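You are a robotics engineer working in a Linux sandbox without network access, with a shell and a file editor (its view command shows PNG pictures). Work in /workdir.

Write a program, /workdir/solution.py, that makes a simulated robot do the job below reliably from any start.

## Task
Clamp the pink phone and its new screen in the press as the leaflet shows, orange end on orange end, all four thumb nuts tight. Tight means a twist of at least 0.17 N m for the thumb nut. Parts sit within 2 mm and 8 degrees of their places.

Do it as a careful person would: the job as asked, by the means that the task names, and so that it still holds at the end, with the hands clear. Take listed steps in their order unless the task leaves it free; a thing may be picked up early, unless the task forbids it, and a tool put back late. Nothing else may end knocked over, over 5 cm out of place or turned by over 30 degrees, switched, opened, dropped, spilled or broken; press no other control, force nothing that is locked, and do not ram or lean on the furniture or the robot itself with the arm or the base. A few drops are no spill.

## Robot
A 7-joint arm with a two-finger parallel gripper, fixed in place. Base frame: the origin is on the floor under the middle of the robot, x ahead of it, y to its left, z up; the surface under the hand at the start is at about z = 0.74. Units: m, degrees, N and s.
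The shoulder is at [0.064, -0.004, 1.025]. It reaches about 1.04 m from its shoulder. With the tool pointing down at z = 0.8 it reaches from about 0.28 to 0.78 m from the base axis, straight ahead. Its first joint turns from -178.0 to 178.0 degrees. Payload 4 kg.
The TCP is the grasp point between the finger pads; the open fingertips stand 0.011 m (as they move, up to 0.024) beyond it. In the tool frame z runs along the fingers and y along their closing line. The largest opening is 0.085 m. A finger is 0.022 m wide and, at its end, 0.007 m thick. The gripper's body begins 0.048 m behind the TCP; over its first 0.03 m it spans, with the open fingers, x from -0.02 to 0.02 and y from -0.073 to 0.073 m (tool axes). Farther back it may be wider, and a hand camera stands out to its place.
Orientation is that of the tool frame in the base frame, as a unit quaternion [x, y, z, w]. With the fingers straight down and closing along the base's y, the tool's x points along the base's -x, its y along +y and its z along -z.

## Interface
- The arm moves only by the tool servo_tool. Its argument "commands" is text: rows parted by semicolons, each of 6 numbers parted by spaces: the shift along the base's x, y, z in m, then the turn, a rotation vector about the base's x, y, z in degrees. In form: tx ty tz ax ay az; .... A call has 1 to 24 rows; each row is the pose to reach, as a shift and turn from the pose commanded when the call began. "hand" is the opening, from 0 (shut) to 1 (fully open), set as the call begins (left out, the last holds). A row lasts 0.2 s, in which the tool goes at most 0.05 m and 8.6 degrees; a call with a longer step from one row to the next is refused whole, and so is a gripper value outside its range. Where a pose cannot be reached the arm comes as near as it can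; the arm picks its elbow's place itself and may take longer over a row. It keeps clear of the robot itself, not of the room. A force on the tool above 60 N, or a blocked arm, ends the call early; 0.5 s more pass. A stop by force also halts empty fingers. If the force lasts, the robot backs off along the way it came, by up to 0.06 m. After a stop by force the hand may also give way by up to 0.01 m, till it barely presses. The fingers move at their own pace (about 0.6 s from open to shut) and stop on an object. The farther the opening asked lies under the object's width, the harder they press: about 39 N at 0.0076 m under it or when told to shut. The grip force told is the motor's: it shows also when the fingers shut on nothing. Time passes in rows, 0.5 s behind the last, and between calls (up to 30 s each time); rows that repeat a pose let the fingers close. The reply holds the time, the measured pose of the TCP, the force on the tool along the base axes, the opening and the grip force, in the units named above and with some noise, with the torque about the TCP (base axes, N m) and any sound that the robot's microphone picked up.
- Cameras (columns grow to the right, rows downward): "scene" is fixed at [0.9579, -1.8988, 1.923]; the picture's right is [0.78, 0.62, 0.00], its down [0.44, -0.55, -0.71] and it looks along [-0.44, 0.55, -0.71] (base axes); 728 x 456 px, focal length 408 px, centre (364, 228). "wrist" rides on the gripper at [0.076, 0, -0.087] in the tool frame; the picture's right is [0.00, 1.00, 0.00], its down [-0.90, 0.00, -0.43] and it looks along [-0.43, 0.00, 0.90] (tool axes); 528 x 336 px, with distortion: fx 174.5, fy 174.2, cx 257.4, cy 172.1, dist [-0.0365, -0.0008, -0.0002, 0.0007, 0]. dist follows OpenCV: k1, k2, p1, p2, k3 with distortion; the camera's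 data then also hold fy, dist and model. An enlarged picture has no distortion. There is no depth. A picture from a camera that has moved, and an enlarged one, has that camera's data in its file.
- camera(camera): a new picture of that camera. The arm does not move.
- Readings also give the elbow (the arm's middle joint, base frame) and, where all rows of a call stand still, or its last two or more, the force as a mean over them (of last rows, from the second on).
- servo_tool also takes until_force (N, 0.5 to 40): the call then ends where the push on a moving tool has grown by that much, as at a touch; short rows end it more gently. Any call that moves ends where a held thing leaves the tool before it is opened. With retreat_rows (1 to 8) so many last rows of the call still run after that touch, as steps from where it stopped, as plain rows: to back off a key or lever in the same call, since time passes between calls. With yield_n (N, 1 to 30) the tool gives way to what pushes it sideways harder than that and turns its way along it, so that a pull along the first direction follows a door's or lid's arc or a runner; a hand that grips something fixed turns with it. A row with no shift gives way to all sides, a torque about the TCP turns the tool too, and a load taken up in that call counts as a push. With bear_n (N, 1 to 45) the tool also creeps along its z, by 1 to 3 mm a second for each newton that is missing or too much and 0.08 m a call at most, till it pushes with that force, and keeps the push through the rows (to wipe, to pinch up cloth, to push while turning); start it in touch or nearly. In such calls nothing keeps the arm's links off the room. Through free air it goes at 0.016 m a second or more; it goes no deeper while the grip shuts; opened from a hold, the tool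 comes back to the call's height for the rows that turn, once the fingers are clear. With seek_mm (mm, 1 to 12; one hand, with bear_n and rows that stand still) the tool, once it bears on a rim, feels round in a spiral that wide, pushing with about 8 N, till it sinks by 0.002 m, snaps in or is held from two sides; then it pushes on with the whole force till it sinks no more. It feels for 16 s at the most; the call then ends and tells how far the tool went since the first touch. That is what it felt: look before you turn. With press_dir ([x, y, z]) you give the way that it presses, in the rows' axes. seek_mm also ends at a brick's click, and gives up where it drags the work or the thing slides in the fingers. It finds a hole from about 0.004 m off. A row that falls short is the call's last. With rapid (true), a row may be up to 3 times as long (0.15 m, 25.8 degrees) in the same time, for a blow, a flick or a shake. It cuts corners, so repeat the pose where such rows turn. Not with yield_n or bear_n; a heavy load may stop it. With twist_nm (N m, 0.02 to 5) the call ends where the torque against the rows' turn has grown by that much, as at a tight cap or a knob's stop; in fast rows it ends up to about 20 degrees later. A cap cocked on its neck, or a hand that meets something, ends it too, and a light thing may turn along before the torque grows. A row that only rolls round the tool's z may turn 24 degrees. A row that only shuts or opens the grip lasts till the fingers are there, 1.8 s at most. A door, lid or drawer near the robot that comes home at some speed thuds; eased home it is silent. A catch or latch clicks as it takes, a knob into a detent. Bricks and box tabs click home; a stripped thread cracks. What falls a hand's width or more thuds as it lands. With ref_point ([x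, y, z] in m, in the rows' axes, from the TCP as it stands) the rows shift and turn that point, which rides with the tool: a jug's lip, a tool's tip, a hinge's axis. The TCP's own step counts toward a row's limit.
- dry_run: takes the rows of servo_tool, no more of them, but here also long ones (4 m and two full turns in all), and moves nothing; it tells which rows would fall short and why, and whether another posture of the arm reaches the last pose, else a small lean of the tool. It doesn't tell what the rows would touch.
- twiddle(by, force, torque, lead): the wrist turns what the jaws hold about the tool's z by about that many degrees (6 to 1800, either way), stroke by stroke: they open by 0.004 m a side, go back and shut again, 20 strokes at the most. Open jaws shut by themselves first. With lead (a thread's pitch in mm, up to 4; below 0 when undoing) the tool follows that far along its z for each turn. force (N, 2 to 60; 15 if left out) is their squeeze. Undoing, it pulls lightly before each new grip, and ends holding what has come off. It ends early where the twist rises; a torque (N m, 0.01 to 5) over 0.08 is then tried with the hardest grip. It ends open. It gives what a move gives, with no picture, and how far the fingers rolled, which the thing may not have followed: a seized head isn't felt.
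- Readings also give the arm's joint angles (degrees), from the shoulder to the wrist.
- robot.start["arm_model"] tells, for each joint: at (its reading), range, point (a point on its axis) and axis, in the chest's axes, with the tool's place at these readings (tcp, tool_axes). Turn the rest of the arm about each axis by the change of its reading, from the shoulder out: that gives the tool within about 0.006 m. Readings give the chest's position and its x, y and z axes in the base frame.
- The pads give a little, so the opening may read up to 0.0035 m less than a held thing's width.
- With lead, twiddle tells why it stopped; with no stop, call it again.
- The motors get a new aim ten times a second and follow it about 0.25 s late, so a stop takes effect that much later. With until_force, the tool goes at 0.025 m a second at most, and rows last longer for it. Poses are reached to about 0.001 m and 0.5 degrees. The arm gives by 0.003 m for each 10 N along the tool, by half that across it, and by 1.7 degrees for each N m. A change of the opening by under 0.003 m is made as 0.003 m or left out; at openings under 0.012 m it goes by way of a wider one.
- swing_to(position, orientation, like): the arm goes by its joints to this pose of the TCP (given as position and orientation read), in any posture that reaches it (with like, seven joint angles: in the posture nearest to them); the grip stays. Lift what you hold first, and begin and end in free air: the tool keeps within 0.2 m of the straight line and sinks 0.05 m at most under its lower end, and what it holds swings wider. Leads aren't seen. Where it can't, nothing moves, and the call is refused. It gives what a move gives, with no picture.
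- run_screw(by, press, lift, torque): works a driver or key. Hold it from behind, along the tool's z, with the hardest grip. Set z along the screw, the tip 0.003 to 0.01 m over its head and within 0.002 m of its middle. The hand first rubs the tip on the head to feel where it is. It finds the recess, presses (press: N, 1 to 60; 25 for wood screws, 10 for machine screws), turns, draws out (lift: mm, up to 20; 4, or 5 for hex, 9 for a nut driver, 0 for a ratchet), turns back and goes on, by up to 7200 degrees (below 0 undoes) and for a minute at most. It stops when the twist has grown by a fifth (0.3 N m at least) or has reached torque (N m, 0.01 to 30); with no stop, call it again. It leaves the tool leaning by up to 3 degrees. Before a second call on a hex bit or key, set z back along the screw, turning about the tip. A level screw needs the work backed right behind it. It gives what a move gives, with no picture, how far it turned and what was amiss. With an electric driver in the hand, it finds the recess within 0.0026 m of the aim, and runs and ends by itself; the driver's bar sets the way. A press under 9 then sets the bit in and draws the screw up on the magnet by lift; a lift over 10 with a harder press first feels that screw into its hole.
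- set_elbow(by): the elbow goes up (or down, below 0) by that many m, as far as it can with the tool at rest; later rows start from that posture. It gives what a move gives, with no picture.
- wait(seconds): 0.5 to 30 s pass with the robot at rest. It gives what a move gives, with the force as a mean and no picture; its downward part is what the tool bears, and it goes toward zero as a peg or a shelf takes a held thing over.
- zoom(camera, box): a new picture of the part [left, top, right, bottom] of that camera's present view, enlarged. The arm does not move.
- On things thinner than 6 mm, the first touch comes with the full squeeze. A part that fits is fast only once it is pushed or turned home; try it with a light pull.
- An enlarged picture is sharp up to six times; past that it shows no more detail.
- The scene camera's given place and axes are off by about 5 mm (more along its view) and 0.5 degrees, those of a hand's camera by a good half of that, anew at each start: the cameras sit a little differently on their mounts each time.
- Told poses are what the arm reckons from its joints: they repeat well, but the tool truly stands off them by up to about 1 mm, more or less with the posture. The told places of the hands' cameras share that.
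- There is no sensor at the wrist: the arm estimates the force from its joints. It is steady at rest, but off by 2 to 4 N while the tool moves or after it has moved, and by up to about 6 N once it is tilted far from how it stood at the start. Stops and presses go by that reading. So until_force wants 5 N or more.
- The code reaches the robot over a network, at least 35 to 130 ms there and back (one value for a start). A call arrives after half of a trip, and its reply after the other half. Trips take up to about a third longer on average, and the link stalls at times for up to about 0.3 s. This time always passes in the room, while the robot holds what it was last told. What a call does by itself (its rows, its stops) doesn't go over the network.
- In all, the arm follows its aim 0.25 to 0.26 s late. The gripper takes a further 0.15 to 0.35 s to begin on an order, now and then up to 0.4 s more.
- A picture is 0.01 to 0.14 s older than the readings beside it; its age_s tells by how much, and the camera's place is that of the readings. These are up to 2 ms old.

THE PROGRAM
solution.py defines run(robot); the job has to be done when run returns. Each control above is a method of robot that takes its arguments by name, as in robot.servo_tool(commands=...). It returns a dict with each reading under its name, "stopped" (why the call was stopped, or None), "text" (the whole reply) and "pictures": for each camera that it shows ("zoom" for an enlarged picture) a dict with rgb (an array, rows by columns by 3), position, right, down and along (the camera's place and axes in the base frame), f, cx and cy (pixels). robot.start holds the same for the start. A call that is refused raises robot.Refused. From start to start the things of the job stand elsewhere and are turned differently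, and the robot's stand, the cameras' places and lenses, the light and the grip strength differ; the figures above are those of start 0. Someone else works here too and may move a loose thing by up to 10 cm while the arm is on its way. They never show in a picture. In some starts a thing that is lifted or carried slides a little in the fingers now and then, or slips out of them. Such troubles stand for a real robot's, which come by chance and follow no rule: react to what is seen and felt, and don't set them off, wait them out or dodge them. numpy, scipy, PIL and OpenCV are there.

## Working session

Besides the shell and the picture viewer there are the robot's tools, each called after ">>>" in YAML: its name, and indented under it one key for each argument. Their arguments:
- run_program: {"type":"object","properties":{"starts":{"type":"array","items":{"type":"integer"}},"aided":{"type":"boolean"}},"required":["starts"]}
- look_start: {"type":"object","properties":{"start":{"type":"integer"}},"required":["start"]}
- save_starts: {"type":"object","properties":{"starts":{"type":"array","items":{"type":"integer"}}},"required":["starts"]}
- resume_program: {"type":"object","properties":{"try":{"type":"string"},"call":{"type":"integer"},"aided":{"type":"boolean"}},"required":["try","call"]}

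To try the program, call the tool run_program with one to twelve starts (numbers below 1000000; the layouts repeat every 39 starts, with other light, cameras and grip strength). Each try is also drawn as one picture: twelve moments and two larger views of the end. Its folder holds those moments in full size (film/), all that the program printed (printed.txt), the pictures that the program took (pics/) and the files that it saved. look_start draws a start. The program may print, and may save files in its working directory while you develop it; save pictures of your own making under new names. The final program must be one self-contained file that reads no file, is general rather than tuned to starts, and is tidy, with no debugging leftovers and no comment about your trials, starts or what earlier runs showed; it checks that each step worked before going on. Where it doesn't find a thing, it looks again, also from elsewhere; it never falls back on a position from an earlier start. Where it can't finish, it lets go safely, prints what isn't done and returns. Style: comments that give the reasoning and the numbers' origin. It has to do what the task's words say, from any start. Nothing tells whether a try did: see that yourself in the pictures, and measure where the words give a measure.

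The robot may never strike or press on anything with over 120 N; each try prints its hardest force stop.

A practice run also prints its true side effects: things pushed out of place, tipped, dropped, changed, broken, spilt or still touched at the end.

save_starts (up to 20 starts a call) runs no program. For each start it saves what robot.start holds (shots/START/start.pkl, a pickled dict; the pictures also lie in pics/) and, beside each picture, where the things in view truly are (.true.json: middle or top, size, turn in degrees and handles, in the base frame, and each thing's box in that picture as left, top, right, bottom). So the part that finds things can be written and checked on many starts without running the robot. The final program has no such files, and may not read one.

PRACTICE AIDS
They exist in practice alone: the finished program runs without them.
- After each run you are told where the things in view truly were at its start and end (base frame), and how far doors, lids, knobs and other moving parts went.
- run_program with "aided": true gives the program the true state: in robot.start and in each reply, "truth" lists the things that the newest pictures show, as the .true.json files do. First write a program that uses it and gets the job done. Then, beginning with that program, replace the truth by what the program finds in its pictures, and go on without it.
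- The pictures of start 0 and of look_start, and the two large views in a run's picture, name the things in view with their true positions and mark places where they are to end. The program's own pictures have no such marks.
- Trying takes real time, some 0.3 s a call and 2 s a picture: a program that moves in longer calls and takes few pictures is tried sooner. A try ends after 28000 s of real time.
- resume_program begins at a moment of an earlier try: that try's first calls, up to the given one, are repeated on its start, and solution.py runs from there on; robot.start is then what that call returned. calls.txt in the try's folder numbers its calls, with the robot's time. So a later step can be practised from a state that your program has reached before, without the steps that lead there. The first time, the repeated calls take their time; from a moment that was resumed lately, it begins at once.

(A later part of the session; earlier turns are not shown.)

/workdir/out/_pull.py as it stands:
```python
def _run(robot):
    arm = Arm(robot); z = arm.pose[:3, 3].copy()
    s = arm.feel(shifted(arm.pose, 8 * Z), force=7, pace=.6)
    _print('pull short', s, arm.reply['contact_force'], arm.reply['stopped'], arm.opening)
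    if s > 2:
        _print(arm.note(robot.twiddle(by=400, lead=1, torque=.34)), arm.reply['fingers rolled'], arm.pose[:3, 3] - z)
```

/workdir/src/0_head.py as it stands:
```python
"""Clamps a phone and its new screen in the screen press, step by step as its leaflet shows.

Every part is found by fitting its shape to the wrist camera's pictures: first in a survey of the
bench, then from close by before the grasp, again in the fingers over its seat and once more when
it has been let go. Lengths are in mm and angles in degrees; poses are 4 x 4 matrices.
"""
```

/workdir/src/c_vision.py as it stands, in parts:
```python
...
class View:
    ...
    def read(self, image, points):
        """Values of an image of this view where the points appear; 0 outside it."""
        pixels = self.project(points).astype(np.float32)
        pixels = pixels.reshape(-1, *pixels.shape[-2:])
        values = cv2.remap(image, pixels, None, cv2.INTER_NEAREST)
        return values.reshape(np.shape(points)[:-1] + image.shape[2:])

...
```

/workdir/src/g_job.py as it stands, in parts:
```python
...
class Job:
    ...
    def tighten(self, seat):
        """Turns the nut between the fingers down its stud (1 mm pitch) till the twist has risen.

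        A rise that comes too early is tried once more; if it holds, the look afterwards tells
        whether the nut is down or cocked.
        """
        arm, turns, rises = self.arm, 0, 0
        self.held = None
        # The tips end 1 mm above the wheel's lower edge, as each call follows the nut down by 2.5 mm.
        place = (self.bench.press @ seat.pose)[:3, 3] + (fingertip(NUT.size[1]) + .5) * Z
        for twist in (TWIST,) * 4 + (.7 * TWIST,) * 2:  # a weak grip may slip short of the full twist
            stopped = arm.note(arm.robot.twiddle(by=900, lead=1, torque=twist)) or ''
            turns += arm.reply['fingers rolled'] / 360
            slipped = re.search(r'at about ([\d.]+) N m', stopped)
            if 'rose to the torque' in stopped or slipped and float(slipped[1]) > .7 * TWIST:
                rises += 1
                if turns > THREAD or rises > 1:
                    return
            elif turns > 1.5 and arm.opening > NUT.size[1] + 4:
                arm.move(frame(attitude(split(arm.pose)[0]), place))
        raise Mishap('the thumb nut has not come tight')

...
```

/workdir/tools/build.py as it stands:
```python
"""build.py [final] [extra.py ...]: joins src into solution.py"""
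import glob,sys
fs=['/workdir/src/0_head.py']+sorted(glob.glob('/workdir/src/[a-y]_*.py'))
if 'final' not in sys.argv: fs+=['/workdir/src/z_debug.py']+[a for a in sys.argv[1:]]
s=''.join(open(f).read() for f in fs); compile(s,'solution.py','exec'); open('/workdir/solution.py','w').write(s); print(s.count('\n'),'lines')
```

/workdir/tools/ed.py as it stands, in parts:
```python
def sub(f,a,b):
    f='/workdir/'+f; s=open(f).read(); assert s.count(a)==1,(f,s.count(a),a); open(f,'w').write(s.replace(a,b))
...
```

```bash
cd /workdir && cat src/z_debug.py tools/resume.py tools/seg.sh tools/mis.sh; ls runs | tail -30
```

```text
# ================================================================ DEV ONLY
import pickle, time, traceback
np.set_printoptions(precision=2, suppress=True, linewidth=200)
class Spy:
    def __init__(s, robot):
        s.r = robot; s.start = robot.start; s.Refused = robot.Refused; s.log = [('start', {}, robot.start)]; s.truth = []; s.n = 0
    def __getattr__(s, name):
        def call(**kw):
            s.n += 1
            try: o = getattr(s.r, name)(**kw)
            except s.Refused as e:
                s.log.append((name, kw, str(e))); D('REFUSED', name, str(e)[:200]); raise
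            s.log.append((name, kw, o))
            if name == 'zoom': s.truth = o.get('truth') or []
            if o.get('stopped') and 'as much as was asked' not in o['stopped']: D('  stopped', name, o['stopped'][:150])
            for l in o.get('text', '').split('\n'):
                if 'sound' in l or 'heard' in l: D('  SOUND', l[:100])
            return o
        return call
LINES = []
SPY = None
def D(*a):
    t = '[%d] ' % SPY.n + ' '.join(('%.2f' % x if isinstance(x, (float, np.floating)) else str(x)) for x in a); LINES.append(t)
    if type(SPY.r).__name__ == 'Fake': _print(t)
_print = print
def print(*a):
    D('!!', *a)
NAMES = {'corner block': BLOCK, 'thumb nut': NUT, 'spring buffer': BUFFER, 'clamp bar': BAR, 'open pink phone': PHONE, 'new glass screen': SCREEN, 'pressure plate': PLATE}
def versus(kind, pose, axes=np.eye(3)):
    ts = [t for t in SPY.truth if NAMES.get(t['name']) is kind]
    if not ts: return ''
    t = min(ts, key=lambda t: norm(np.array(t['centre']) * 1000 - pose[:3, 3]))
    return 'err %s tilt %.0f/%s' % (((pose[:3, 3] - np.array(t['centre']) * 1000) @ axes).round(1), arc(pose[2, 2]), t['tilt'])
def wrap(cls, name, after):
    f = getattr(cls, name)
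    def g(*a, **k):
        r = f(*a, **k); after(r, *a, **k); return r
    setattr(cls, name, g)
FITS = []
_fit = fit
def fit(*a, **k):
    r = _fit(*a, **k); FITS.append(r); return r
_settle = settle
SETTLED = []
def settle(*a, **k):
    n = len(FITS); r = _settle(*a, **k); del FITS[n:]; SETTLED.append(r); return r
wrap(Job, 'measure_press', lambda r, j: D('press', j.bench.press[:3, 3], bearing(j.bench.press[:3, 0]), 'support', FITS[-1].support, 'bias', j.arm.bias, 'lens', j.arm.lens.error[:3, 3], j.arm.lens.white))
wrap(Job, 'take_stock', lambda r, j, *a, **k: D('stock', [(p.kind.name[-5:], int(100 * p.likeness), *carry(inverse(j.bench.press), p.place)[:2].round().astype(int).tolist()) for p in j.bench.loose if p.kind in a[1]].__repr__().replace(' ', '').replace(chr(39), ''), 'mats', len(j.bench.mats),
     'leaf', [carry(inverse(j.bench.press) @ f, [[-h, 0, 0], [h, 0, 0]])[:, :2].round().astype(int).ravel().tolist() for h, f in j.bench.leaflets]))
wrap(Job, 'locate', lambda r, j, p, v: D(' locate', p.kind.name, len(v), SETTLED[-1].support, 'raw z', SETTLED[-1].pose[2, 3] - p.pose[2, 3], 'tilt', arc(SETTLED[-1].pose[2, 2]), versus(p.kind, p.pose)))
wrap(Job, 'take', lambda r, j, p, s, v: D(' took', p.kind.name, 'lean %.0f' % arc(-j.arm.pose[2, 2]), 'pitch %.0f' % arc(-j.grasp[2, 2]), inverse(j.grasp)[:3, 3], j.arm.opening, j.arm.squeeze, np.round(j.arm.reply['joint angles']).astype(int)))
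_cg = Job.check_grasp
def cg(j):
    g = j.grasp; n = len(FITS)
    try: _cg(j)
    finally:
        e = j.arm.pose @ inverse(g); A = j.arm.pose[:3, :3]
        f = lambda r: '%s %s %.2f %.0f' % ((r.pose[:3, 3] - e[:3, 3]) @ A, (rotvec(r.pose[:3, :3] @ e[:3, :3].T) @ A).round(1), r.support, r.score) if r.pose is not None else None
        D(' hand kept', f(FITS[n]), '| slid', f(max(FITS[n+1:], key=lambda r: r.score)), versus(j.held, j.arm.pose @ inverse(j.grasp), A))
Job.check_grasp = cg
_cp = Job.check_press
def cp(j, s):
    n = len(FITS)
    try: return _cp(j, s)
    finally:
        r = FITS[n] if len(FITS) > n else FITS[-1]; D(' press', (inverse(j.bench.press) @ r.pose)[:3, 3], bearing(r.pose[:3, 0]) - bearing(j.bench.press[:3, 0]), r.support)
Job.check_press = cp
wrap(Job, 'set_in', lambda r, j, s, t: D(' set_in', r, (j.arm.pose[:3, 3] - t[:3, 3]), rotvec(j.arm.pose[:3, :3] @ t[:3, :3].T), 'F', j.arm.reply['contact_force']))
wrap(Job, 'sits', lambda r, j, s: D(' SITS', s.kind.name, r, FITS[-1].support, FITS[-1].pose[:3, 3] - (j.bench.press @ s.pose)[:3, 3], versus(s.kind, j.bench.press @ s.pose)))
wrap(Arm, 'note', lambda r, a, o: D('  twiddle', o['fingers rolled'], o['strokes'], a.pose[:3, 3], o['contact_force']) if 'strokes' in o else None)
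_work = Job.work
def work(j):
    try: _work(j)
    except Unfinished: raise
    except Exception: print(traceback.format_exc()[-900:]); raise
Job.work = work
_run = run
def run(robot):
    global SPY
    SPY = Spy(robot); t0 = time.process_time()
    try: _run(SPY)
    except Exception: print(traceback.format_exc()[-900:])
    finally:
        if type(robot).__name__ != 'Fake':
            open('dev.txt', 'w').write('\n'.join(LINES) + '\n'); pickle.dump(SPY.log, open('log.pkl', 'wb'))
        _print('cpu %.0f' % (time.process_time() - t0), 'mishaps', sum('!!' in l for l in LINES), [l[:60] for l in LINES if 'Not done' in l or 'Traceback' in l])
"""resume.py RUN:CALL ... [extra..]: builds solution.py that goes on from the state the Job of RUN had after CALL (pick a call that ends a mount attempt)"""
import sys,pickle,base64,os,subprocess
exec(open('/workdir/tools/replay.py').read())
def state(run,call):
    f=f'/workdir/out/r_{run}_{call}.pkl'
    if not os.path.exists(f):
        snap={}
        def patch(g):
            m=g['Job'].mount
            def m2(j,seats):
                if g['SPY'].n<=call:
                    b=j.bench; snap.update(n=g['SPY'].n,lens=(j.arm.lens.error,j.arm.lens.white),b={k:getattr(b,k) for k in('press','leaflets','leaflets_seen','mats')},risers=list(b.risers),
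                      loose=[(p.kind.name,p.pose,p.likeness,p.tumbled) for p in b.loose],seated=[g['SEATS'].index(s) for s in b.seated],held=j.held and j.held.name,grasp=j.grasp,strays=list(j.strays))
                return m(j,seats)
            g['Job'].mount=m2
        rep(run,call+1,patch=patch); pickle.dump(snap,open(f,'wb'))
    S=pickle.load(open(f,'rb')); S['b']['mats']=S['b']['mats'].round(); print(run,'state of call',S['n']); S['pos']=pickle.load(open(f'/workdir/runs/{run}/log.pkl','rb'))[call][2]['position']; return S
S=[state(a.split(':')[0],int(a.split(':')[1])) for a in sys.argv[1:] if ':' in a]
import zlib
open('/workdir/out/_resume.py','w').write('''
import base64,zlib
_SS=pickle.loads(zlib.decompress(base64.b64decode(%r)))
def _run(robot):
    _S=min(_SS,key=lambda s:norm(np.subtract(s['pos'],robot.start['position'])))
    K={k.name:k for k in NAMES.values()}; j=Job(robot); j.arm.lens.error,j.arm.lens.white=_S['lens']; b=j.bench=Bench(_S['b']['press']); b.__dict__.update(_S['b']); b.risers=_S['risers']
    b.loose=[Part(K[n],*r) for n,*r in _S['loose']]; b.seated=[SEATS[i] for i in _S['seated']]; j.held=K.get(_S['held']); j.grasp=_S['grasp']; j.strays=_S['strays']
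    try:
        for _ in range(%d):
            step=next(s for s in STEPS if j.missing()[0] in s)
            j.persist(j.mount,[s for s in step if s in j.missing()],tries=12)
            if not j.missing(): break
    except Unfinished: print('Not done')
'''%(base64.b64encode(zlib.compress(pickle.dumps(S))),int(os.environ.get('N',1))))
subprocess.run(['python3','/workdir/tools/build.py','/workdir/out/_resume.py']+[a for a in sys.argv[1:] if ':' not in a])
#!/bin/bash
# seg.sh RUN FROM TO [WIDTH]: part of the dev log
awk -F'[][]' -v a=$2 -v b=$3 '$2>=a && $2<=b' /workdir/runs/$1/dev.txt | sed -e 's/ mats .*//' -e 's/!! Trying again: /!! /' -e 's/  */ /g' | cut -c1-${4:-150}
#!/bin/bash
# one line per start: the mishaps of run $1
for d in runs/$1_start*; do echo "== ${d#*start}: $(grep -E '!!|SOUND' $d/dev.txt | grep -v 'has slipped' | sed -e 's/!! A step has failed: //' -e 's/stopped in row [0-9]*: //' -e 's/; the commanded.*//' -e 's/the //g' -e 's/ is not where it was/ gone/' -e 's/corner //;s/thumb //;s/pressure //;s/clamp //' -e 's/ could not be gripped.*/ dragged/' -e 's/ has to be taken anew/ restaged/' -e 's/CHAOS drop/DROP/' -e 's/fingers missed/missed/' -e 's/\.$//' | cut -c1-${2:-44} | tr '\n' ' ')"; done
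030_start38
031_start28
032_start29
032_start30
032_start31
032_start32
032_start34
032_start35
032_start36
032_start37
032_start38
033_start50
033_start58
033_start59
033_start60
033_start62
033_start66
034_start104
034_start80
034_start81
034_start82
034_start85
034_start86
034_start87
034_start90
034_start91
034_start92
034_start93
034_start95
035_start93
```

```bash
cd /workdir && grep -n "set_in\|twiddle" runs/034_start80/dev.txt | tail -16 | cut -c1-150; python3 tools/build.py out/_pull.py; tools/seg.sh 034_start93 262 285 170
```

```text
104:[277]   twiddle 219.00 4 [494.66 399.68 827.5 ] [0.3, -0.7, -0.9]
111:[292]  set_in True [ 0.43 -0.09  5.71] [ 0.14 -0.04 -0.24] F [0.1, -0.5, -1.5]
112:[293]   twiddle 900.00 6 [377.56 384.68 828.9 ] [0.6, 0.1, -0.3]
113:[295]   twiddle 900.00 6 [377.26 383.98 826.4 ] [0.1, 0.6, -1.1]
114:[297]   stopped twiddle the twist at the wrist rose to the torque asked for
115:[297]   twiddle 244.00 4 [377.16 384.08 829.  ] [-0.7, 0.2, -0.9]
122:[312]  set_in True [-0.26  0.04  5.89] [-0.06 -0.22 -0.09] F [-2.9, 1.0, -0.7]
123:[313]   twiddle 850.00 6 [443.56 451.08 827.9 ] [0.0, -0.7, -1.1]
124:[315]   twiddle 900.00 6 [443.56 450.88 826.9 ] [0.2, 1.3, -1.3]
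125:[317]   stopped twiddle the twist at the wrist rose to the torque asked for
126:[317]   twiddle 296.00 4 [442.86 451.28 827.9 ] [0.7, 1.1, -1.3]
133:[332]  set_in True [-0.26 -0.11  5.77] [ 0.09  0.23 -0.08] F [-1.0, -0.3, 0.0]
134:[333]   twiddle 850.00 6 [428.46 333.58 829.4 ] [0.4, 0.8, 0.2]
135:[335]   twiddle 900.00 6 [428.16 333.28 827.8 ] [0.2, 0.7, -0.2]
136:[337]   stopped twiddle the twist at the wrist rose to the torque asked for
137:[337]   twiddle 296.00 4 [427.86 333.58 827.8 ] [0.2, 0.3, -2.1]
1891 lines
[263] took thumb nut lean 0 pitch 0 [-0. -0. 19.72] 24.00 17.40 [36 60 2 58 -2 61 -1]
[265] hand kept [ 0.23 -0.1 -0.31] [-0. -0. 0.] 0.87 43 | slid [ 0.44 -0.1 -0.58] [-0.1 0.3 0.1] 0.88 45 err [ 0.4 2.4 -1.2] tilt 0/0
[266] press [ 0.26 -0.19 -0.08] -0.20 0.84
[268] set_in True [0.44 0.42 6.08] [-0.2 0.22 -0.08] F [-0.5, -0.8, 0.5]
[269] stopped twiddle the grip shut on nothing
[269] twiddle 170.00 2 [495.66 399.11 827.6 ] [1.3, -1.1, 0.9]
[270] stopped twiddle the jaws are shut, and hold nothing
[270] twiddle 0.00 0 [495.66 399.31 827.6 ] [1.4, -1.1, 0.4]
[271] stopped twiddle the jaws are shut, and hold nothing
[271] twiddle 0.00 0 [495.76 399.31 827.6 ] [1.4, -1.1, 0.4]
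[272] stopped twiddle the jaws are shut, and hold nothing
[272] twiddle 0.00 0 [495.76 399.31 827.6 ] [1.4, -1.0, 0.4]
[273] stopped twiddle the jaws are shut, and hold nothing
[273] twiddle 0.00 0 [495.76 399.31 827.6 ] [1.3, -1.0, 0.4]
[274] stopped twiddle the jaws are shut, and hold nothing
[274] twiddle 0.00 0 [495.76 399.31 827.6 ] [1.3, -1.0, 0.4]
[274] !! A step has failed: the thumb nut has not come tight.
[277] !! A step has failed: the thumb nut is not where it was.
[280] stock [(bnut,92,37,-101),(bnut,90,145,-122),(bnut,86,135,-183),(bnut,72,-81,-3)]
[283] !! A step has failed: the thumb nut is not where it was.
```

>>> resume_program:
  try: "034_start80"
  call: 272
  aided: true

```text
start 80: the program ran to its end; ended at 435 s after 1 calls; force stops 0; side effects: sp nut3 is still touched; picture: runs/036_start80/film.png
truly, at the start (base frame, m): corner block middle [0.712, 0.204, 0.753], turned 83.0 degrees; corner block middle [0.445, 0.256, 0.752], turned 48.0 degrees; corner block middle [0.392, 0.277, 0.749], turned -117.0 degrees; corner block middle [0.532, 0.043, 0.752], turned 57.0 degrees; open pink phone middle [0.196, 0.475, 0.755], turned -43.0 degrees; new glass screen middle [0.261, 0.545, 0.753], turned -43.0 degrees; pressure plate middle [0.326, 0.614, 0.757], turned -43.0 degrees; clamp bar middle [0.621, 0.27, 0.756], turned -45.0 degrees; clamp bar middle [0.66, 0.309, 0.756], turned -45.0 degrees; spring buffer middle [0.371, 0.329, 0.745], turned -73.0 degrees; thumb nut middle [0.658, 0.163, 0.752], turned -120.0 degrees; thumb nut middle [0.407, 0.134, 0.747], turned -92.0 degrees; screen parts board middle [0.261, 0.545, 0.746], turned -43.0 degrees; screen press base middle [0.435, 0.392, 0.772],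 turned -45.0 degrees; board cleaner bottle middle [-0.186, 0.469, 1.034], turned 45.0 degrees
truly, at the end (base frame, m): corner block middle [0.504, 0.369, 0.764], turned -45.0 degrees; corner block middle [0.411, 0.461, 0.764], turned 45.0 degrees; open pink phone middle [0.435, 0.392, 0.762], turned -45.0 degrees; new glass screen middle [0.435, 0.393, 0.767], turned -45.0 degrees; pressure plate middle [0.435, 0.393, 0.774], turned -45.0 degrees; clamp bar middle [0.409, 0.418, 0.783], turned 45.0 degrees; clamp bar middle [0.461, 0.367, 0.783], turned -135.0 degrees; spring buffer middle [0.493, 0.4, 0.792], turned -73.0 degrees; spring buffer middle [0.443, 0.451, 0.792], turned 167.0 degrees; spring buffer middle [0.427, 0.333, 0.792], turned -43.0 degrees; thumb nut middle [0.658, 0.163, 0.752], turned -120.0 degrees; thumb nut middle [0.6, 0.16, 0.752], turned 36.0 degrees; thumb nut middle [0.494, 0.4, 0.818], turned -98.0 degrees; screen press base middle [0.435, 0.392, 0.772], turned -45.0 degrees; press leaflet middle [0.628, 0.56, 0.873], turned -43.0 degrees; clamp parts board middle [0.575, 0.224, 0.746], turned -45.0 degrees
pull short -0.40000000000009095 [0.8, -1.0, -0.4] None 23.2
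cpu 0 mishaps 0 []
```

```bash
cd /workdir && python3 - <<'E'
exec(open('tools/ed.py').read())
sub('g_job.py', """            elif turns > 1.5 and arm.opening""", """            elif 'nothing' in stopped:  # the nut has left the fingers
                break
            elif turns > 1.5 and arm.opening""")
E
cat tools/ed.py; grep -n "nothing" src/g_job.py; python3 tools/build.py
```

```text
def sub(f,a,b):
    f='/workdir/'+f; s=open(f).read(); assert s.count(a)==1,(f,s.count(a),a); open(f,'w').write(s.replace(a,b))
def between(f,a,b,new):
    f='/workdir/'+f; s=open(f).read(); assert s.count(a)==1,(f,s.count(a),a); i=s.index(a); j=s.index(b,i+1) if b else len(s); open(f,'w').write(s[:i]+new+s[j:])
445:            except (Mishap, self.arm.robot.Refused, ValueError) as mishap:  # the last: a picture with nothing to fit
1885 linesTraceback (most recent call last):
  File "<stdin>", line 2, in <module>
  File "<string>", line 2, in sub
FileNotFoundError: [Errno 2] No such file or directory: '/workdir/g_job.py'
```

```bash
cd /workdir && python3 - <<'E'
exec(open('tools/ed.py').read())
sub('src/g_job.py', """            elif turns > 1.5 and arm.opening""", """            elif 'nothing' in stopped:  # the nut has left the fingers
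                break
            elif turns > 1.5 and arm.opening""")
E
grep -n "nothing" src/g_job.py; grep -h "stopped twiddle" runs/03[1-4]*/dev.txt | sed 's/.*stopped twiddle//; s/[0-9.]\+/N/g' | sort | uniq -c; python3 tools/build.py
```

```text
385:            elif 'nothing' in stopped:  # the nut has left the fingers
447:            except (Mishap, self.arm.robot.Refused, ValueError) as mishap:  # the last: a picture with nothing to fit
      2  it turns too hard, or the strokes slip, at about N N m
      1  the grip shut on nothing
      5  the jaws are shut, and hold nothing
    106  the twist at the wrist rose to the torque asked for
1887 lines
```

>>> run_program:
  starts: [95,117,118,119,120,121,122,123]
  aided: true

```text
start 95: the program ran to its end; ended at 1217 s after 341 calls; force stops 0; side effects: none; picture: runs/037_start95/film.png
truly, at the start (base frame, m): corner block middle [0.496, 0.243, 0.754], turned 92.0 degrees; corner block middle [0.477, 0.137, 0.749], turned -56.0 degrees; corner block middle [0.555, 0.301, 0.754], turned -60.0 degrees; corner block middle [0.616, 0.251, 0.754], turned 148.0 degrees; open pink phone middle [0.239, 0.507, 0.755], turned -51.0 degrees; new glass screen middle [0.313, 0.567, 0.753], turned -51.0 degrees; pressure plate middle [0.387, 0.626, 0.757], turned -51.0 degrees; clamp bar middle [0.656, 0.306, 0.756], turned -45.0 degrees; clamp bar middle [0.695, 0.345, 0.756], turned -45.0 degrees; spring buffer middle [0.322, 0.354, 0.745], turned 92.0 degrees; spring buffer middle [0.585, 0.357, 0.75], turned 113.0 degrees; spring buffer middle [0.348, 0.406, 0.745], turned 45.0 degrees; thumb nut middle [0.59, 0.466, 0.747], turned 41.0 degrees; thumb nut middle [0.371, 0.288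, 0.747], turned -164.0 degrees; thumb nut middle [0.42, 0.339, 0.747], turned -173.0 degrees; thumb nut middle [0.53, 0.107, 0.747], turned -118.0 degrees
truly, at the end (base frame, m): corner block middle [0.447, 0.497, 0.764], turned 46.0 degrees; corner block middle [0.493, 0.36, 0.764], turned -135.0 degrees; corner block middle [0.539, 0.405, 0.764], turned -46.0 degrees; corner block middle [0.402, 0.452, 0.764], turned 135.0 degrees; open pink phone middle [0.471, 0.428, 0.762], turned -45.0 degrees; new glass screen middle [0.47, 0.428, 0.767], turned -45.0 degrees; pressure plate middle [0.47, 0.428, 0.774], turned -45.0 degrees; clamp bar middle [0.496, 0.403, 0.783], turned -135.0 degrees; clamp bar middle [0.446, 0.454, 0.783], turned 45.0 degrees; spring buffer middle [0.462, 0.37, 0.792], turned 88.0 degrees; thumb nut middle [0.462, 0.369, 0.804], turned 152.0 degrees; thumb nut middle [0.411, 0.42, 0.804], turned -51.0 degrees; thumb nut middle [0.529, 0.436, 0.804], turned -63.0 degrees; thumb nut middle [0.478, 0.487, 0.804], turned -2.0 degrees; screen press base middle [0.47, 0.428, 0.772], turned -45.0 degrees; clamp parts board middle [0.61, 0.26, 0.746], turned -45.0 degrees
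cpu 47 mishaps 0 []

start 117: the program ran to its end; ended at 1249 s after 376 calls; force stops 0; side effects: none; picture: runs/037_start117/film.png
truly, at the start (base frame, m): corner block middle [0.369, 0.246, 0.749], turned -1.0 degrees; corner block middle [0.471, 0.237, 0.754], turned 59.0 degrees; corner block middle [0.313, 0.425, 0.749], turned 78.0 degrees; corner block middle [0.564, 0.196, 0.754], turned -41.0 degrees; open pink phone middle [0.183, 0.532, 0.755], turned -42.0 degrees; new glass screen middle [0.247, 0.603, 0.753], turned -42.0 degrees; pressure plate middle [0.311, 0.673, 0.757], turned -42.0 degrees; clamp bar middle [0.638, 0.326, 0.756], turned -45.0 degrees; clamp bar middle [0.677, 0.365, 0.756], turned -45.0 degrees; spring buffer middle [0.459, 0.607, 0.745], turned -111.0 degrees; spring buffer middle [0.493, 0.137, 0.745], turned 149.0 degrees; thumb nut middle [0.369, 0.367, 0.747], turned 30.0 degrees; thumb nut middle [0.517, 0.288, 0.752], turned -63.0 degrees; thumb nut middle [0.413, 0.345, 0.747], turned -140.0 degrees; thumb nut middle [0.743, 0.395, 0.747], turned 108.0 degrees; screen press base middle [0.435, 0.463, 0.772], turned -45.0 degrees
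truly, at the end (base frame, m): corner block middle [0.411, 0.532, 0.764], turned 45.0 degrees; corner block middle [0.458, 0.395, 0.764], turned -135.0 degrees; corner block middle [0.366, 0.487, 0.764], turned 136.0 degrees; corner block middle [0.504, 0.44, 0.764], turned -45.0 degrees; pressure plate middle [0.435, 0.464, 0.774], turned -45.0 degrees; clamp bar middle [0.461, 0.438, 0.783], turned 45.0 degrees; clamp bar middle [0.41, 0.489, 0.783], turned 45.0 degrees; spring buffer middle [0.427, 0.405, 0.792], turned -118.0 degrees; thumb nut middle [0.494, 0.471, 0.804], turned 143.0 degrees; thumb nut middle [0.443, 0.522, 0.804], turned 57.0 degrees; thumb nut middle [0.427, 0.405, 0.804], turned -23.0 degrees; thumb nut middle [0.376, 0.455, 0.804], turned -140.0 degrees; screen press base middle [0.435, 0.463, 0.772], turned -45.0 degrees; clamp parts board middle [0.592, 0.28, 0.746], turned -45.0 degrees; press leaflet middle [0.614, 0.643, 0.873], turned -45.0 degrees; screen parts board middle [0.247, 0.603, 0.746], turned -42.0 degrees
cpu 61 mishaps 4 []

start 118: the program ran to its end; ended at 1226 s after 354 calls; force stops 0; side effects: none; picture: runs/037_start118/film.png
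truly, at the start (base frame, m): corner block middle [0.716, 0.216, 0.754], turned 93.0 degrees; corner block middle [0.641, 0.13, 0.752], turned -138.0 degrees; corner block middle [0.55, 0.06, 0.749], turned -108.0 degrees; corner block middle [0.524, 0.137, 0.754], turned 140.0 degrees; open pink phone middle [0.23, 0.492, 0.755], turned -48.0 degrees; new glass screen middle [0.301, 0.555, 0.753], turned -48.0 degrees; pressure plate middle [0.372, 0.618, 0.757], turned -48.0 degrees; clamp bar middle [0.656, 0.306, 0.756], turned -45.0 degrees; clamp bar middle [0.695, 0.345, 0.756], turned -45.0 degrees; spring buffer middle [0.346, 0.363, 0.745], turned 65.0 degrees; spring buffer middle [0.437, 0.288, 0.745], turned 169.0 degrees; thumb nut middle [0.41, 0.343, 0.747], turned 35.0 degrees; thumb nut middle [0.492, 0.204, 0.752], turned 55.0 degrees; thumb nut middle [0.622, 0.227, 0.752], turned -32.0 degrees; thumb nut middle [0.746, 0.419, 0.747], turned 105.0 degrees; screen press base middle [0.47, 0.428, 0.772], turned -45.0 degrees
truly, at the end (base frame, m): corner block middle [0.494, 0.36, 0.764], turned -135.0 degrees; corner block middle [0.447, 0.497, 0.764], turned 48.0 degrees; corner block middle [0.539, 0.405, 0.764], turned -45.0 degrees; open pink phone middle [0.471, 0.429, 0.762], turned -45.0 degrees; new glass screen middle [0.471, 0.428, 0.767], turned -45.0 degrees; pressure plate middle [0.47, 0.428, 0.774], turned -45.0 degrees; clamp bar middle [0.496, 0.403, 0.783], turned -135.0 degrees; clamp bar middle [0.445, 0.454, 0.783], turned 45.0 degrees; spring buffer middle [0.462, 0.369, 0.792], turned -169.0 degrees; thumb nut middle [0.478, 0.487, 0.804], turned 150.0 degrees; thumb nut middle [0.411, 0.42, 0.804], turned 168.0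 degrees; thumb nut middle [0.462, 0.369, 0.804], turned 82.0 degrees; thumb nut middle [0.529, 0.436, 0.804], turned -175.0 degrees; screen press base middle [0.47, 0.428, 0.772], turned -45.0 degrees; clamp parts board middle [0.61, 0.26, 0.746], turned -45.0 degrees; screen parts board middle [0.301, 0.555, 0.746], turned -48.0 degrees
cpu 49 mishaps 1 []

start 119: the program ran to its end; ended at 1231 s after 347 calls; force stops 0; side effects: none; picture: runs/037_start119/film.png
truly, at the start (base frame, m): corner block middle [0.712, 0.204, 0.753], turned 83.0 degrees; corner block middle [0.445, 0.256, 0.752], turned 48.0 degrees; corner block middle [0.392, 0.277, 0.749], turned -117.0 degrees; corner block middle [0.532, 0.043, 0.752], turned 57.0 degrees; open pink phone middle [0.196, 0.475, 0.755], turned -43.0 degrees; new glass screen middle [0.261, 0.545, 0.753], turned -43.0 degrees; pressure plate middle [0.326, 0.614, 0.757], turned -43.0 degrees; clamp bar middle [0.621, 0.27, 0.756], turned -45.0 degrees; clamp bar middle [0.66, 0.309, 0.756], turned -45.0 degrees; spring buffer middle [0.371, 0.329, 0.745], turned -73.0 degrees; spring buffer middle [0.51, 0.135, 0.75], turned 177.0 degrees; spring buffer middle [0.545, 0.342, 0.75], turned -105.0 degrees; thumb nut middle [0.658, 0.163, 0.752], turned -120.0 degrees; thumb nut middle [0.43, 0.204, 0.752], turned -156.0 degrees; thumb nut middle [0.6, 0.16, 0.752], turned 36.0 degrees; thumb nut middle [0.407, 0.134, 0.747], turned -92.0 degrees
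truly, at the end (base frame, m): corner block middle [0.503, 0.369, 0.764], turned -48.0 degrees; corner block middle [0.366, 0.416, 0.764], turned 135.0 degrees; corner block middle [0.458, 0.324, 0.764], turned -135.0 degrees; open pink phone middle [0.435, 0.393, 0.762], turned -44.0 degrees; new glass screen middle [0.434, 0.393, 0.767], turned -44.0 degrees; pressure plate middle [0.435, 0.393, 0.774], turned -45.0 degrees; clamp bar middle [0.409, 0.418, 0.783], turned 45.0 degrees; clamp bar middle [0.461, 0.367, 0.783], turned -135.0 degrees; spring buffer middle [0.427, 0.334, 0.792], turned -74.0 degrees; thumb nut middle [0.376, 0.385, 0.804], turned -10.0 degrees; thumb nut middle [0.427, 0.334, 0.804], turned -35.0 degrees; thumb nut middle [0.443, 0.451, 0.804], turned 135.0 degrees; thumb nut middle [0.494, 0.4, 0.804], turned 35.0 degrees; screen press base middle [0.435, 0.392, 0.772], turned -45.0 degrees; clamp parts board middle [0.575, 0.224, 0.746], turned -45.0 degrees; press leaflet middle [0.628, 0.56, 0.873], turned -43.0 degrees
cpu 44 mishaps 1 []

start 120: the program ran to its end; ended at 1201 s after 345 calls; force stops 0; side effects: none; picture: runs/037_start120/film.png
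truly, at the start (base frame, m): corner block middle [0.379, 0.32, 0.749], turned 32.0 degrees; corner block middle [0.307, 0.419, 0.749], turned 153.0 degrees; corner block middle [0.329, 0.343, 0.749], turned -1.0 degrees; open pink phone middle [0.215, 0.538, 0.755], turned -41.0 degrees; new glass screen middle [0.278, 0.609, 0.753], turned -41.0 degrees; pressure plate middle [0.341, 0.681, 0.757], turned -41.0 degrees; clamp bar middle [0.621, 0.341, 0.756], turned -45.0 degrees; clamp bar middle [0.66, 0.38, 0.756], turned -45.0 degrees; spring buffer middle [0.264, 0.389, 0.745], turned 118.0 degrees; thumb nut middle [0.481, 0.579, 0.747], turned 75.0 degrees; thumb nut middle [0.596, 0.263, 0.752], turned -89.0 degrees; board cleaner bottle middle [-0.186, 0.539, 1.034], turned 45.0 degrees; screen parts board middle [0.278, 0.609, 0.746], turned -41.0 degrees; screen press base middle [0.435, 0.463, 0.772], turned -45.0 degrees
truly, at the end (base frame, m): corner block middle [0.458, 0.395, 0.764], turned -135.0 degrees; corner block middle [0.503, 0.44, 0.764], turned -46.0 degrees; corner block middle [0.412, 0.532, 0.764], turned 47.0 degrees; corner block middle [0.366, 0.487, 0.764], turned 135.0 degrees; pressure plate middle [0.435, 0.463, 0.774], turned -45.0 degrees; clamp bar middle [0.461, 0.438, 0.783], turned -135.0 degrees; clamp bar middle [0.41, 0.489, 0.783], turned 45.0 degrees; spring buffer middle [0.427, 0.405, 0.792], turned 115.0 degrees; spring buffer middle [0.376, 0.455, 0.792], turned -14.0 degrees; thumb nut middle [0.443, 0.522, 0.804], turned -175.0 degrees; thumb nut middle [0.427, 0.405, 0.804], turned 131.0 degrees; thumb nut middle [0.493, 0.471, 0.804], turned -132.0 degrees; thumb nut middle [0.376, 0.456, 0.804],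 turned 36.0 degrees; screen press base middle [0.435, 0.463, 0.772], turned -45.0 degrees; clamp parts board middle [0.575, 0.295, 0.746], turned -45.0 degrees; screen parts board middle [0.278, 0.609, 0.746], turned -41.0 degrees
cpu 48 mishaps 1 []

start 121: the program ran to its end; ended at 1409 s after 390 calls; force stops 0; side effects: none; picture: runs/037_start121/film.png
truly, at the start (base frame, m): corner block middle [0.47, 0.453, 0.754], turned -42.0 degrees; corner block middle [0.619, 0.322, 0.753], turned -103.0 degrees; corner block middle [0.395, 0.247, 0.752], turned 24.0 degrees; corner block middle [0.33, 0.298, 0.749], turned 169.0 degrees; open pink phone middle [0.13, 0.572, 0.755], turned -45.0 degrees; new glass screen middle [0.197, 0.639, 0.753], turned -45.0 degrees; pressure plate middle [0.265, 0.706, 0.757], turned -45.0 degrees; clamp bar middle [0.55, 0.412, 0.756], turned -45.0 degrees; clamp bar middle [0.589, 0.45, 0.756], turned -45.0 degrees; spring buffer middle [0.423, 0.642, 0.745], turned 24.0 degrees; spring buffer middle [0.681, 0.45, 0.745], turned -53.0 degrees; spring buffer middle [0.366, 0.272, 0.745], turned 75.0 degrees; spring buffer middle [0.457, 0.239, 0.75], turned 62.0 degrees; thumb nut middle [0.253, 0.432, 0.747], turned -135.0 degrees; thumb nut middle [0.308, 0.388, 0.747], turned 126.0 degrees; thumb nut middle [0.468, 0.602, 0.747], turned 119.0 degrees
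truly, at the end (base frame, m): corner block middle [0.432, 0.51, 0.764], turned -48.0 degrees; corner block middle [0.387, 0.465, 0.764], turned -133.0 degrees; corner block middle [0.341, 0.603, 0.764], turned 45.0 degrees; corner block middle [0.295, 0.557, 0.764], turned 134.0 degrees; open pink phone middle [0.364, 0.535, 0.762], turned -45.0 degrees; pressure plate middle [0.363, 0.533, 0.774], turned -46.0 degrees; clamp bar middle [0.389, 0.507, 0.783], turned 44.0 degrees; clamp bar middle [0.338, 0.56, 0.783], turned 45.0 degrees; spring buffer middle [0.356, 0.475, 0.792], turned 72.0 degrees; spring buffer middle [0.305, 0.526, 0.792], turned 59.0 degrees; thumb nut middle [0.423, 0.541, 0.804], turned -21.0 degrees; thumb nut middle [0.372, 0.592, 0.804], turned -110.0 degrees; thumb nut middle [0.305, 0.526, 0.804], turned -88.0 degrees; thumb nut middle [0.356, 0.475, 0.804], turned 52.0 degrees; screen press base middle [0.364, 0.534, 0.772], turned -45.0 degrees; clamp parts board middle [0.504, 0.366, 0.746], turned -45.0 degrees
cpu 54 mishaps 5 []

start 122: the program ran to its end; ended at 1346 s after 354 calls; force stops 0; side effects: none; picture: runs/037_start122/film.png
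truly, at the start (base frame, m): corner block middle [0.391, 0.361, 0.749], turned -152.0 degrees; corner block middle [0.56, 0.256, 0.754], turned 128.0 degrees; corner block middle [0.61, 0.002, 0.749], turned 105.0 degrees; open pink phone middle [0.272, 0.431, 0.755], turned -39.0 degrees; new glass screen middle [0.331, 0.505, 0.753], turned -39.0 degrees; pressure plate middle [0.39, 0.58, 0.757], turned -39.0 degrees; clamp bar middle [0.691, 0.27, 0.756], turned -45.0 degrees; clamp bar middle [0.73, 0.309, 0.756], turned -45.0 degrees; spring buffer middle [0.48, 0.147, 0.745], turned -110.0 degrees; thumb nut middle [0.438, 0.274, 0.747], turned -115.0 degrees; thumb nut middle [0.788, 0.233, 0.752], turned 110.0 degrees; thumb nut middle [0.546, 0.089, 0.747], turned 120.0 degrees; thumb nut middle [0.616, 0.241, 0.752], turned 23.0 degrees; screen parts board middle [0.331, 0.505, 0.746], turned -39.0 degrees; screen press base middle [0.505, 0.393, 0.772], turned -45.0 degrees; board cleaner bottle middle [-0.115, 0.469, 1.034], turned 45.0 degrees
truly, at the end (base frame, m): corner block middle [0.529, 0.324, 0.764], turned -135.0 degrees; corner block middle [0.437, 0.416, 0.764], turned 135.0 degrees; corner block middle [0.574, 0.369, 0.764], turned -46.0 degrees; corner block middle [0.483, 0.461, 0.764], turned 46.0 degrees; open pink phone middle [0.506, 0.393, 0.762], turned -45.0 degrees; new glass screen middle [0.506, 0.393, 0.767], turned -45.0 degrees; pressure plate middle [0.505, 0.393, 0.774], turned -45.0 degrees; clamp bar middle [0.531, 0.367, 0.783], turned 45.0 degrees; clamp bar middle [0.481, 0.418, 0.783], turned 45.0 degrees; spring buffer middle [0.447, 0.385, 0.792], turned 34.0 degrees; spring buffer middle [0.498, 0.334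, 0.792], turned 42.0 degrees; thumb nut middle [0.564, 0.4, 0.804], turned -2.0 degrees; thumb nut middle [0.498, 0.334, 0.804], turned -107.0 degrees; thumb nut middle [0.447, 0.385, 0.804], turned -113.0 degrees; thumb nut middle [0.514, 0.451, 0.804], turned 150.0 degrees; screen press base middle [0.506, 0.393, 0.772], turned -45.0 degrees
cpu 50 mishaps 1 []

start 123: the program ran to its end; ended at 850 s after 442 calls; force stops 0; side effects: none; picture: runs/037_start123/film.png
truly, at the start (base frame, m): corner block middle [0.533, 0.466, 0.749], turned -74.0 degrees; corner block middle [0.33, 0.248, 0.749], turned -112.0 degrees; corner block middle [0.674, 0.204, 0.754], turned -128.0 degrees; open pink phone middle [0.172, 0.451, 0.755], turned -44.0 degrees; new glass screen middle [0.238, 0.52, 0.753], turned -44.0 degrees; pressure plate middle [0.304, 0.588, 0.757], turned -44.0 degrees; clamp bar middle [0.621, 0.27, 0.756], turned -45.0 degrees; clamp bar middle [0.66, 0.309, 0.756], turned -45.0 degrees; spring buffer middle [0.295, 0.381, 0.745], turned 113.0 degrees; thumb nut middle [0.349, 0.31, 0.747], turned 70.0 degrees; thumb nut middle [0.462, 0.538, 0.747], turned 71.0 degrees; thumb nut middle [0.522, 0.051, 0.747], turned 159.0 degrees; thumb nut middle [0.295, 0.282, 0.747], turned 119.0 degrees; board cleaner bottle middle [-0.186, 0.469, 1.034], turned 45.0 degrees; screen parts board middle [0.238, 0.52, 0.746], turned -44.0 degrees; screen press base middle [0.435, 0.393, 0.772], turned -45.0 degrees
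truly, at the end (base frame, m): corner block middle [0.523, 0.392, 0.764], turned -38.0 degrees; corner block middle [0.38, 0.418, 0.764], turned 141.0 degrees; corner block middle [0.419, 0.469, 0.764], turned 54.0 degrees; corner block middle [0.484, 0.34, 0.764], turned -126.0 degrees; open pink phone middle [0.451, 0.404, 0.762], turned -37.0 degrees; new glass screen middle [0.452, 0.405, 0.767], turned -37.0 degrees; pressure plate middle [0.452, 0.405, 0.774], turned -37.0 degrees; clamp bar middle [0.481, 0.383, 0.783], turned 53.0 degrees; clamp bar middle [0.422, 0.426, 0.783], turned 53.0 degrees; spring buffer middle [0.514, 0.46, 0.745], turned 180.0 degrees; spring buffer middle [0.452, 0.346, 0.792], turned 150.0 degrees; spring buffer middle [0.394, 0.389, 0.792], turned 103.0 degrees; spring buffer middle [0.509, 0.42, 0.792], turned 98.0 degrees; thumb nut middle [0.509, 0.421, 0.804], turned 123.0 degrees; thumb nut middle [0.462, 0.538, 0.747], turned 71.0 degrees; thumb nut middle [0.522, 0.051, 0.747], turned 159.0 degrees
cpu 61 mishaps 16 ['[441] !! Not done, as a step has failed 12 times: thumb nut,']
```

```bash
cd /workdir && tools/mis.sh 037 60; tools/seg.sh 037_start123 215 330 170
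```

```text
== 117: [100] block gone [130] held thing left tool [313] nut restaged 
== 118: [273] nut restaged 
== 119: [247] buffer gone 
== 120: [64] block gone 
== 121: [203] missed buffer [206] buffer gone [269] missed buffer [317] missed nut [329] nut restaged 
== 122: [331] nut restaged 
== 123: [283] nut is not on its seat [293] something is in way [295] something is in way [298] something is in way [299] held thing left tool [312] held thing left tool [325] held thing left tool [332] nut gone [350] press has been moved [375] nut restaged [408] nut restaged [441] nut restaged [441] !! Not done, as a step has failed 12 times: nut, thumb 
== 95: 
[216] locate buffer 1 0.98 raw z 1.33 tilt 3.41 err [-1. -1. -0.1] tilt 0/0
[218] locate buffer 2 0.92 raw z 0.19 tilt 0.30 err [-1. -1. -0.1] tilt 0/0
[221] took buffer lean 0 pitch 0 [ 0.12 0. 21.82] 15.60 20.10 [ 10 42 -14 106 16 35 56]
[223] hand kept [ 0.22 0.1 -0.43] [-0.1 -0.4 -0. ] 0.89 33 | slid [ 0.79 0.11 -1.18] [-0.4 -0.1 -0. ] 0.92 38 err [-0.1 -0.7 -0.1] tilt 0/1
[224] press [-0.1 -0.06 0.01] 0.01 0.90
[226] set_in True [0.3 0.05 0.62] [-0. 0.18 -0.1 ] F [-1.4, 0.5, 2.7]
[229] SITS buffer True 0.98 [0.32 0.37 0.59] err [-1.2 -0.3 -0.4] tilt 0/0
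[232] locate buffer 1 0.99 raw z 1.41 tilt 2.24 err [-0.7 -0.2 -0.1] tilt 0/0
[234] locate buffer 2 0.91 raw z 0.23 tilt 0.35 err [-0.7 -0.2 -0.1] tilt 0/0
[237] took buffer lean 0 pitch 0 [ 0.26 0. 20.82] 15.20 20.10 [ 24 58 -20 69 20 57 74]
[239] hand kept [-0.16 0.08 -0.4 ] [-0.2 -0.3 -0. ] 0.91 34 | slid [ 0.25 0.06 -0.95] [-0.4 -0.1 -0. ] 0.92 38 err [-0. -1. -0.7] tilt 0/0
[240] press [0.23 0. 0.06] -0.01 0.71
[242] set_in True [ 0.46 -0.12 0.75] [-0.19 -0.29 -0.24] F [-1.4, -0.2, 2.9]
[245] SITS buffer True 0.98 [0.5 0.38 0.98] err [-1.2 -1.1 -0.4] tilt 0/0
[248] locate buffer 1 0.99 raw z 1.98 tilt 3.02 err [-1.2 -0.8 -0.1] tilt 0/0
[250] locate buffer 2 0.90 raw z 0.26 tilt 0.93 err [-1.1 -0.8 -0.1] tilt 0/0
[253] took buffer lean 0 pitch 0 [-0.35 0. 21.82] 16.00 23.50 [ 47 43 -18 106 21 35 42]
[255] hand kept [-0.06 -0.13 -0.67] [-0. -0.6 -0. ] 0.90 29 | slid [ 0.61 -0.13 -1.58] [-0.1 -0.4 0. ] 0.94 41 err [ 0.5 -0.4 -0.6] tilt 0/0
[256] press [ 0.01 -0.19 0.01] -0.08 0.80
[258] set_in True [-0.06 0.08 1.37] [-0.11 -0.24 0.09] F [1.3, 0.5, 0.0]
[261] SITS buffer True 0.97 [-0.05 0.06 1.56] err [-1.6 -0.7 -0.4] tilt 0/0
[264] locate thumb nut 1 0.92 raw z 1.41 tilt 4.49 err [-0.5 -0.7 -0.1] tilt 0/0
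[266] locate thumb nut 2 0.82 raw z 0.61 tilt 1.31 err [-0.3 -0.7 -0.1] tilt 0/0
[269] took thumb nut lean 0 pitch 0 [ 0.5 -0. 19.72] 23.20 19.80 [ 35 41 -16 110 21 32 47]
[271] hand kept [-0.32 -0.42 -0.43] [-0. -0.3 0.1] 0.90 41 | slid [-0.04 -0.43 -0.8 ] [-0. -0. 0.] 0.91 46 err [ 0.1 -0.8 -0.3] tilt 0/0
[272] press [-0.08 -0.17 0.06] -0.00 0.79
[274] set_in True [-0.22 -0.49 6.78] [-0.01 0.07 0.48] F [0.3, 0.8, -0.8]
[275] twiddle 820.00 7 [496.42 399.07 830.4 ] [1.3, 1.5, 0.6]
[277] twiddle 900.00 6 [496.52 398.87 827.1 ] [0.8, -0.5, -0.5]
[279] stopped twiddle the twist at the wrist rose to the torque asked for
[279] twiddle 322.00 4 [496.62 398.87 826.5 ] [1.0, 1.8, -0.2]
[283] SITS thumb nut False 0.08 [-0.99 -0.14 0.17] err [-5.2 0.9 -0.1] tilt 0/0
[283] !! A step has failed: the thumb nut is not on its seat.
[286] locate thumb nut 1 0.76 raw z 0.00 tilt 6.61 err [-1.1 -0.7 1.3] tilt 7/0
[288] locate thumb nut 2 0.73 raw z 0.00 tilt 0.91 err [-1. -0.2 0.2] tilt 1/0
[291] took thumb nut lean 1 pitch 0 [ 0.12 -0. 19.35] 24.00 22.80 [ 38 51 -10 70 10 60 -2]
[293] !! A step has failed: something is in the way.
[295] !! A step has failed: something is in the way.
[298] !! A step has failed: something is in the way.
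[299] stopped servo_tool stopped in row 5: the held thing left the tool; the commanded pose is now the measured one
[299] !! A step has failed: stopped in row 5: the held thing left the tool; the commanded pose is now the measured one.
[299] !! The thumb nut has slipped out.
[303] stock [(bnut,94,-21,-176),(bnut,92,303,-179),(bnut,90,-82,122),(bnut,88,44,60)]
[306] locate thumb nut 1 0.75 raw z 0.00 tilt 6.58 err [-0.1 -1.6 1.1] tilt 7/0
[308] locate thumb nut 2 0.82 raw z 0.00 tilt 0.37 err [-0.2 -0.8 0.2] tilt 0/0
[311] took thumb nut lean 1 pitch 0 [-0.5 0. 19.23] 23.20 19.20 [37 52 -9 67 8 62 -5]
[312] stopped servo_tool stopped in row 4: the held thing left the tool; the commanded pose is now the measured one
[312] !! A step has failed: stopped in row 4: the held thing left the tool; the commanded pose is now the measured one.
[312] !! The thumb nut has slipped out.
[316] stock [(bnut,94,-21,-176),(bnut,92,303,-179),(bnut,90,-82,122),(bnut,86,40,68)]
[319] locate thumb nut 1 0.80 raw z 0.00 tilt 4.71 err [-0.1 -0.6 1.1] tilt 5/0
[321] locate thumb nut 2 0.78 raw z 0.00 tilt 1.12 err [-0.7 -0.2 -0.2] tilt 1/0
[324] took thumb nut lean 2 pitch 0 [-0.22 0. 19.36] 23.60 19.30 [ 37 54 -11 65 8 63 -1]
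[325] stopped servo_tool stopped in row 5: the held thing left the tool; the commanded pose is now the measured one
[325] !! A step has failed: stopped in row 5: the held thing left the tool; the commanded pose is now the measured one.
[325] !! The thumb nut has slipped out.
[329] stock [(bnut,94,-21,-176),(bnut,92,303,-179),(bnut,90,-82,122),(bnut,58,-61,6)]
```

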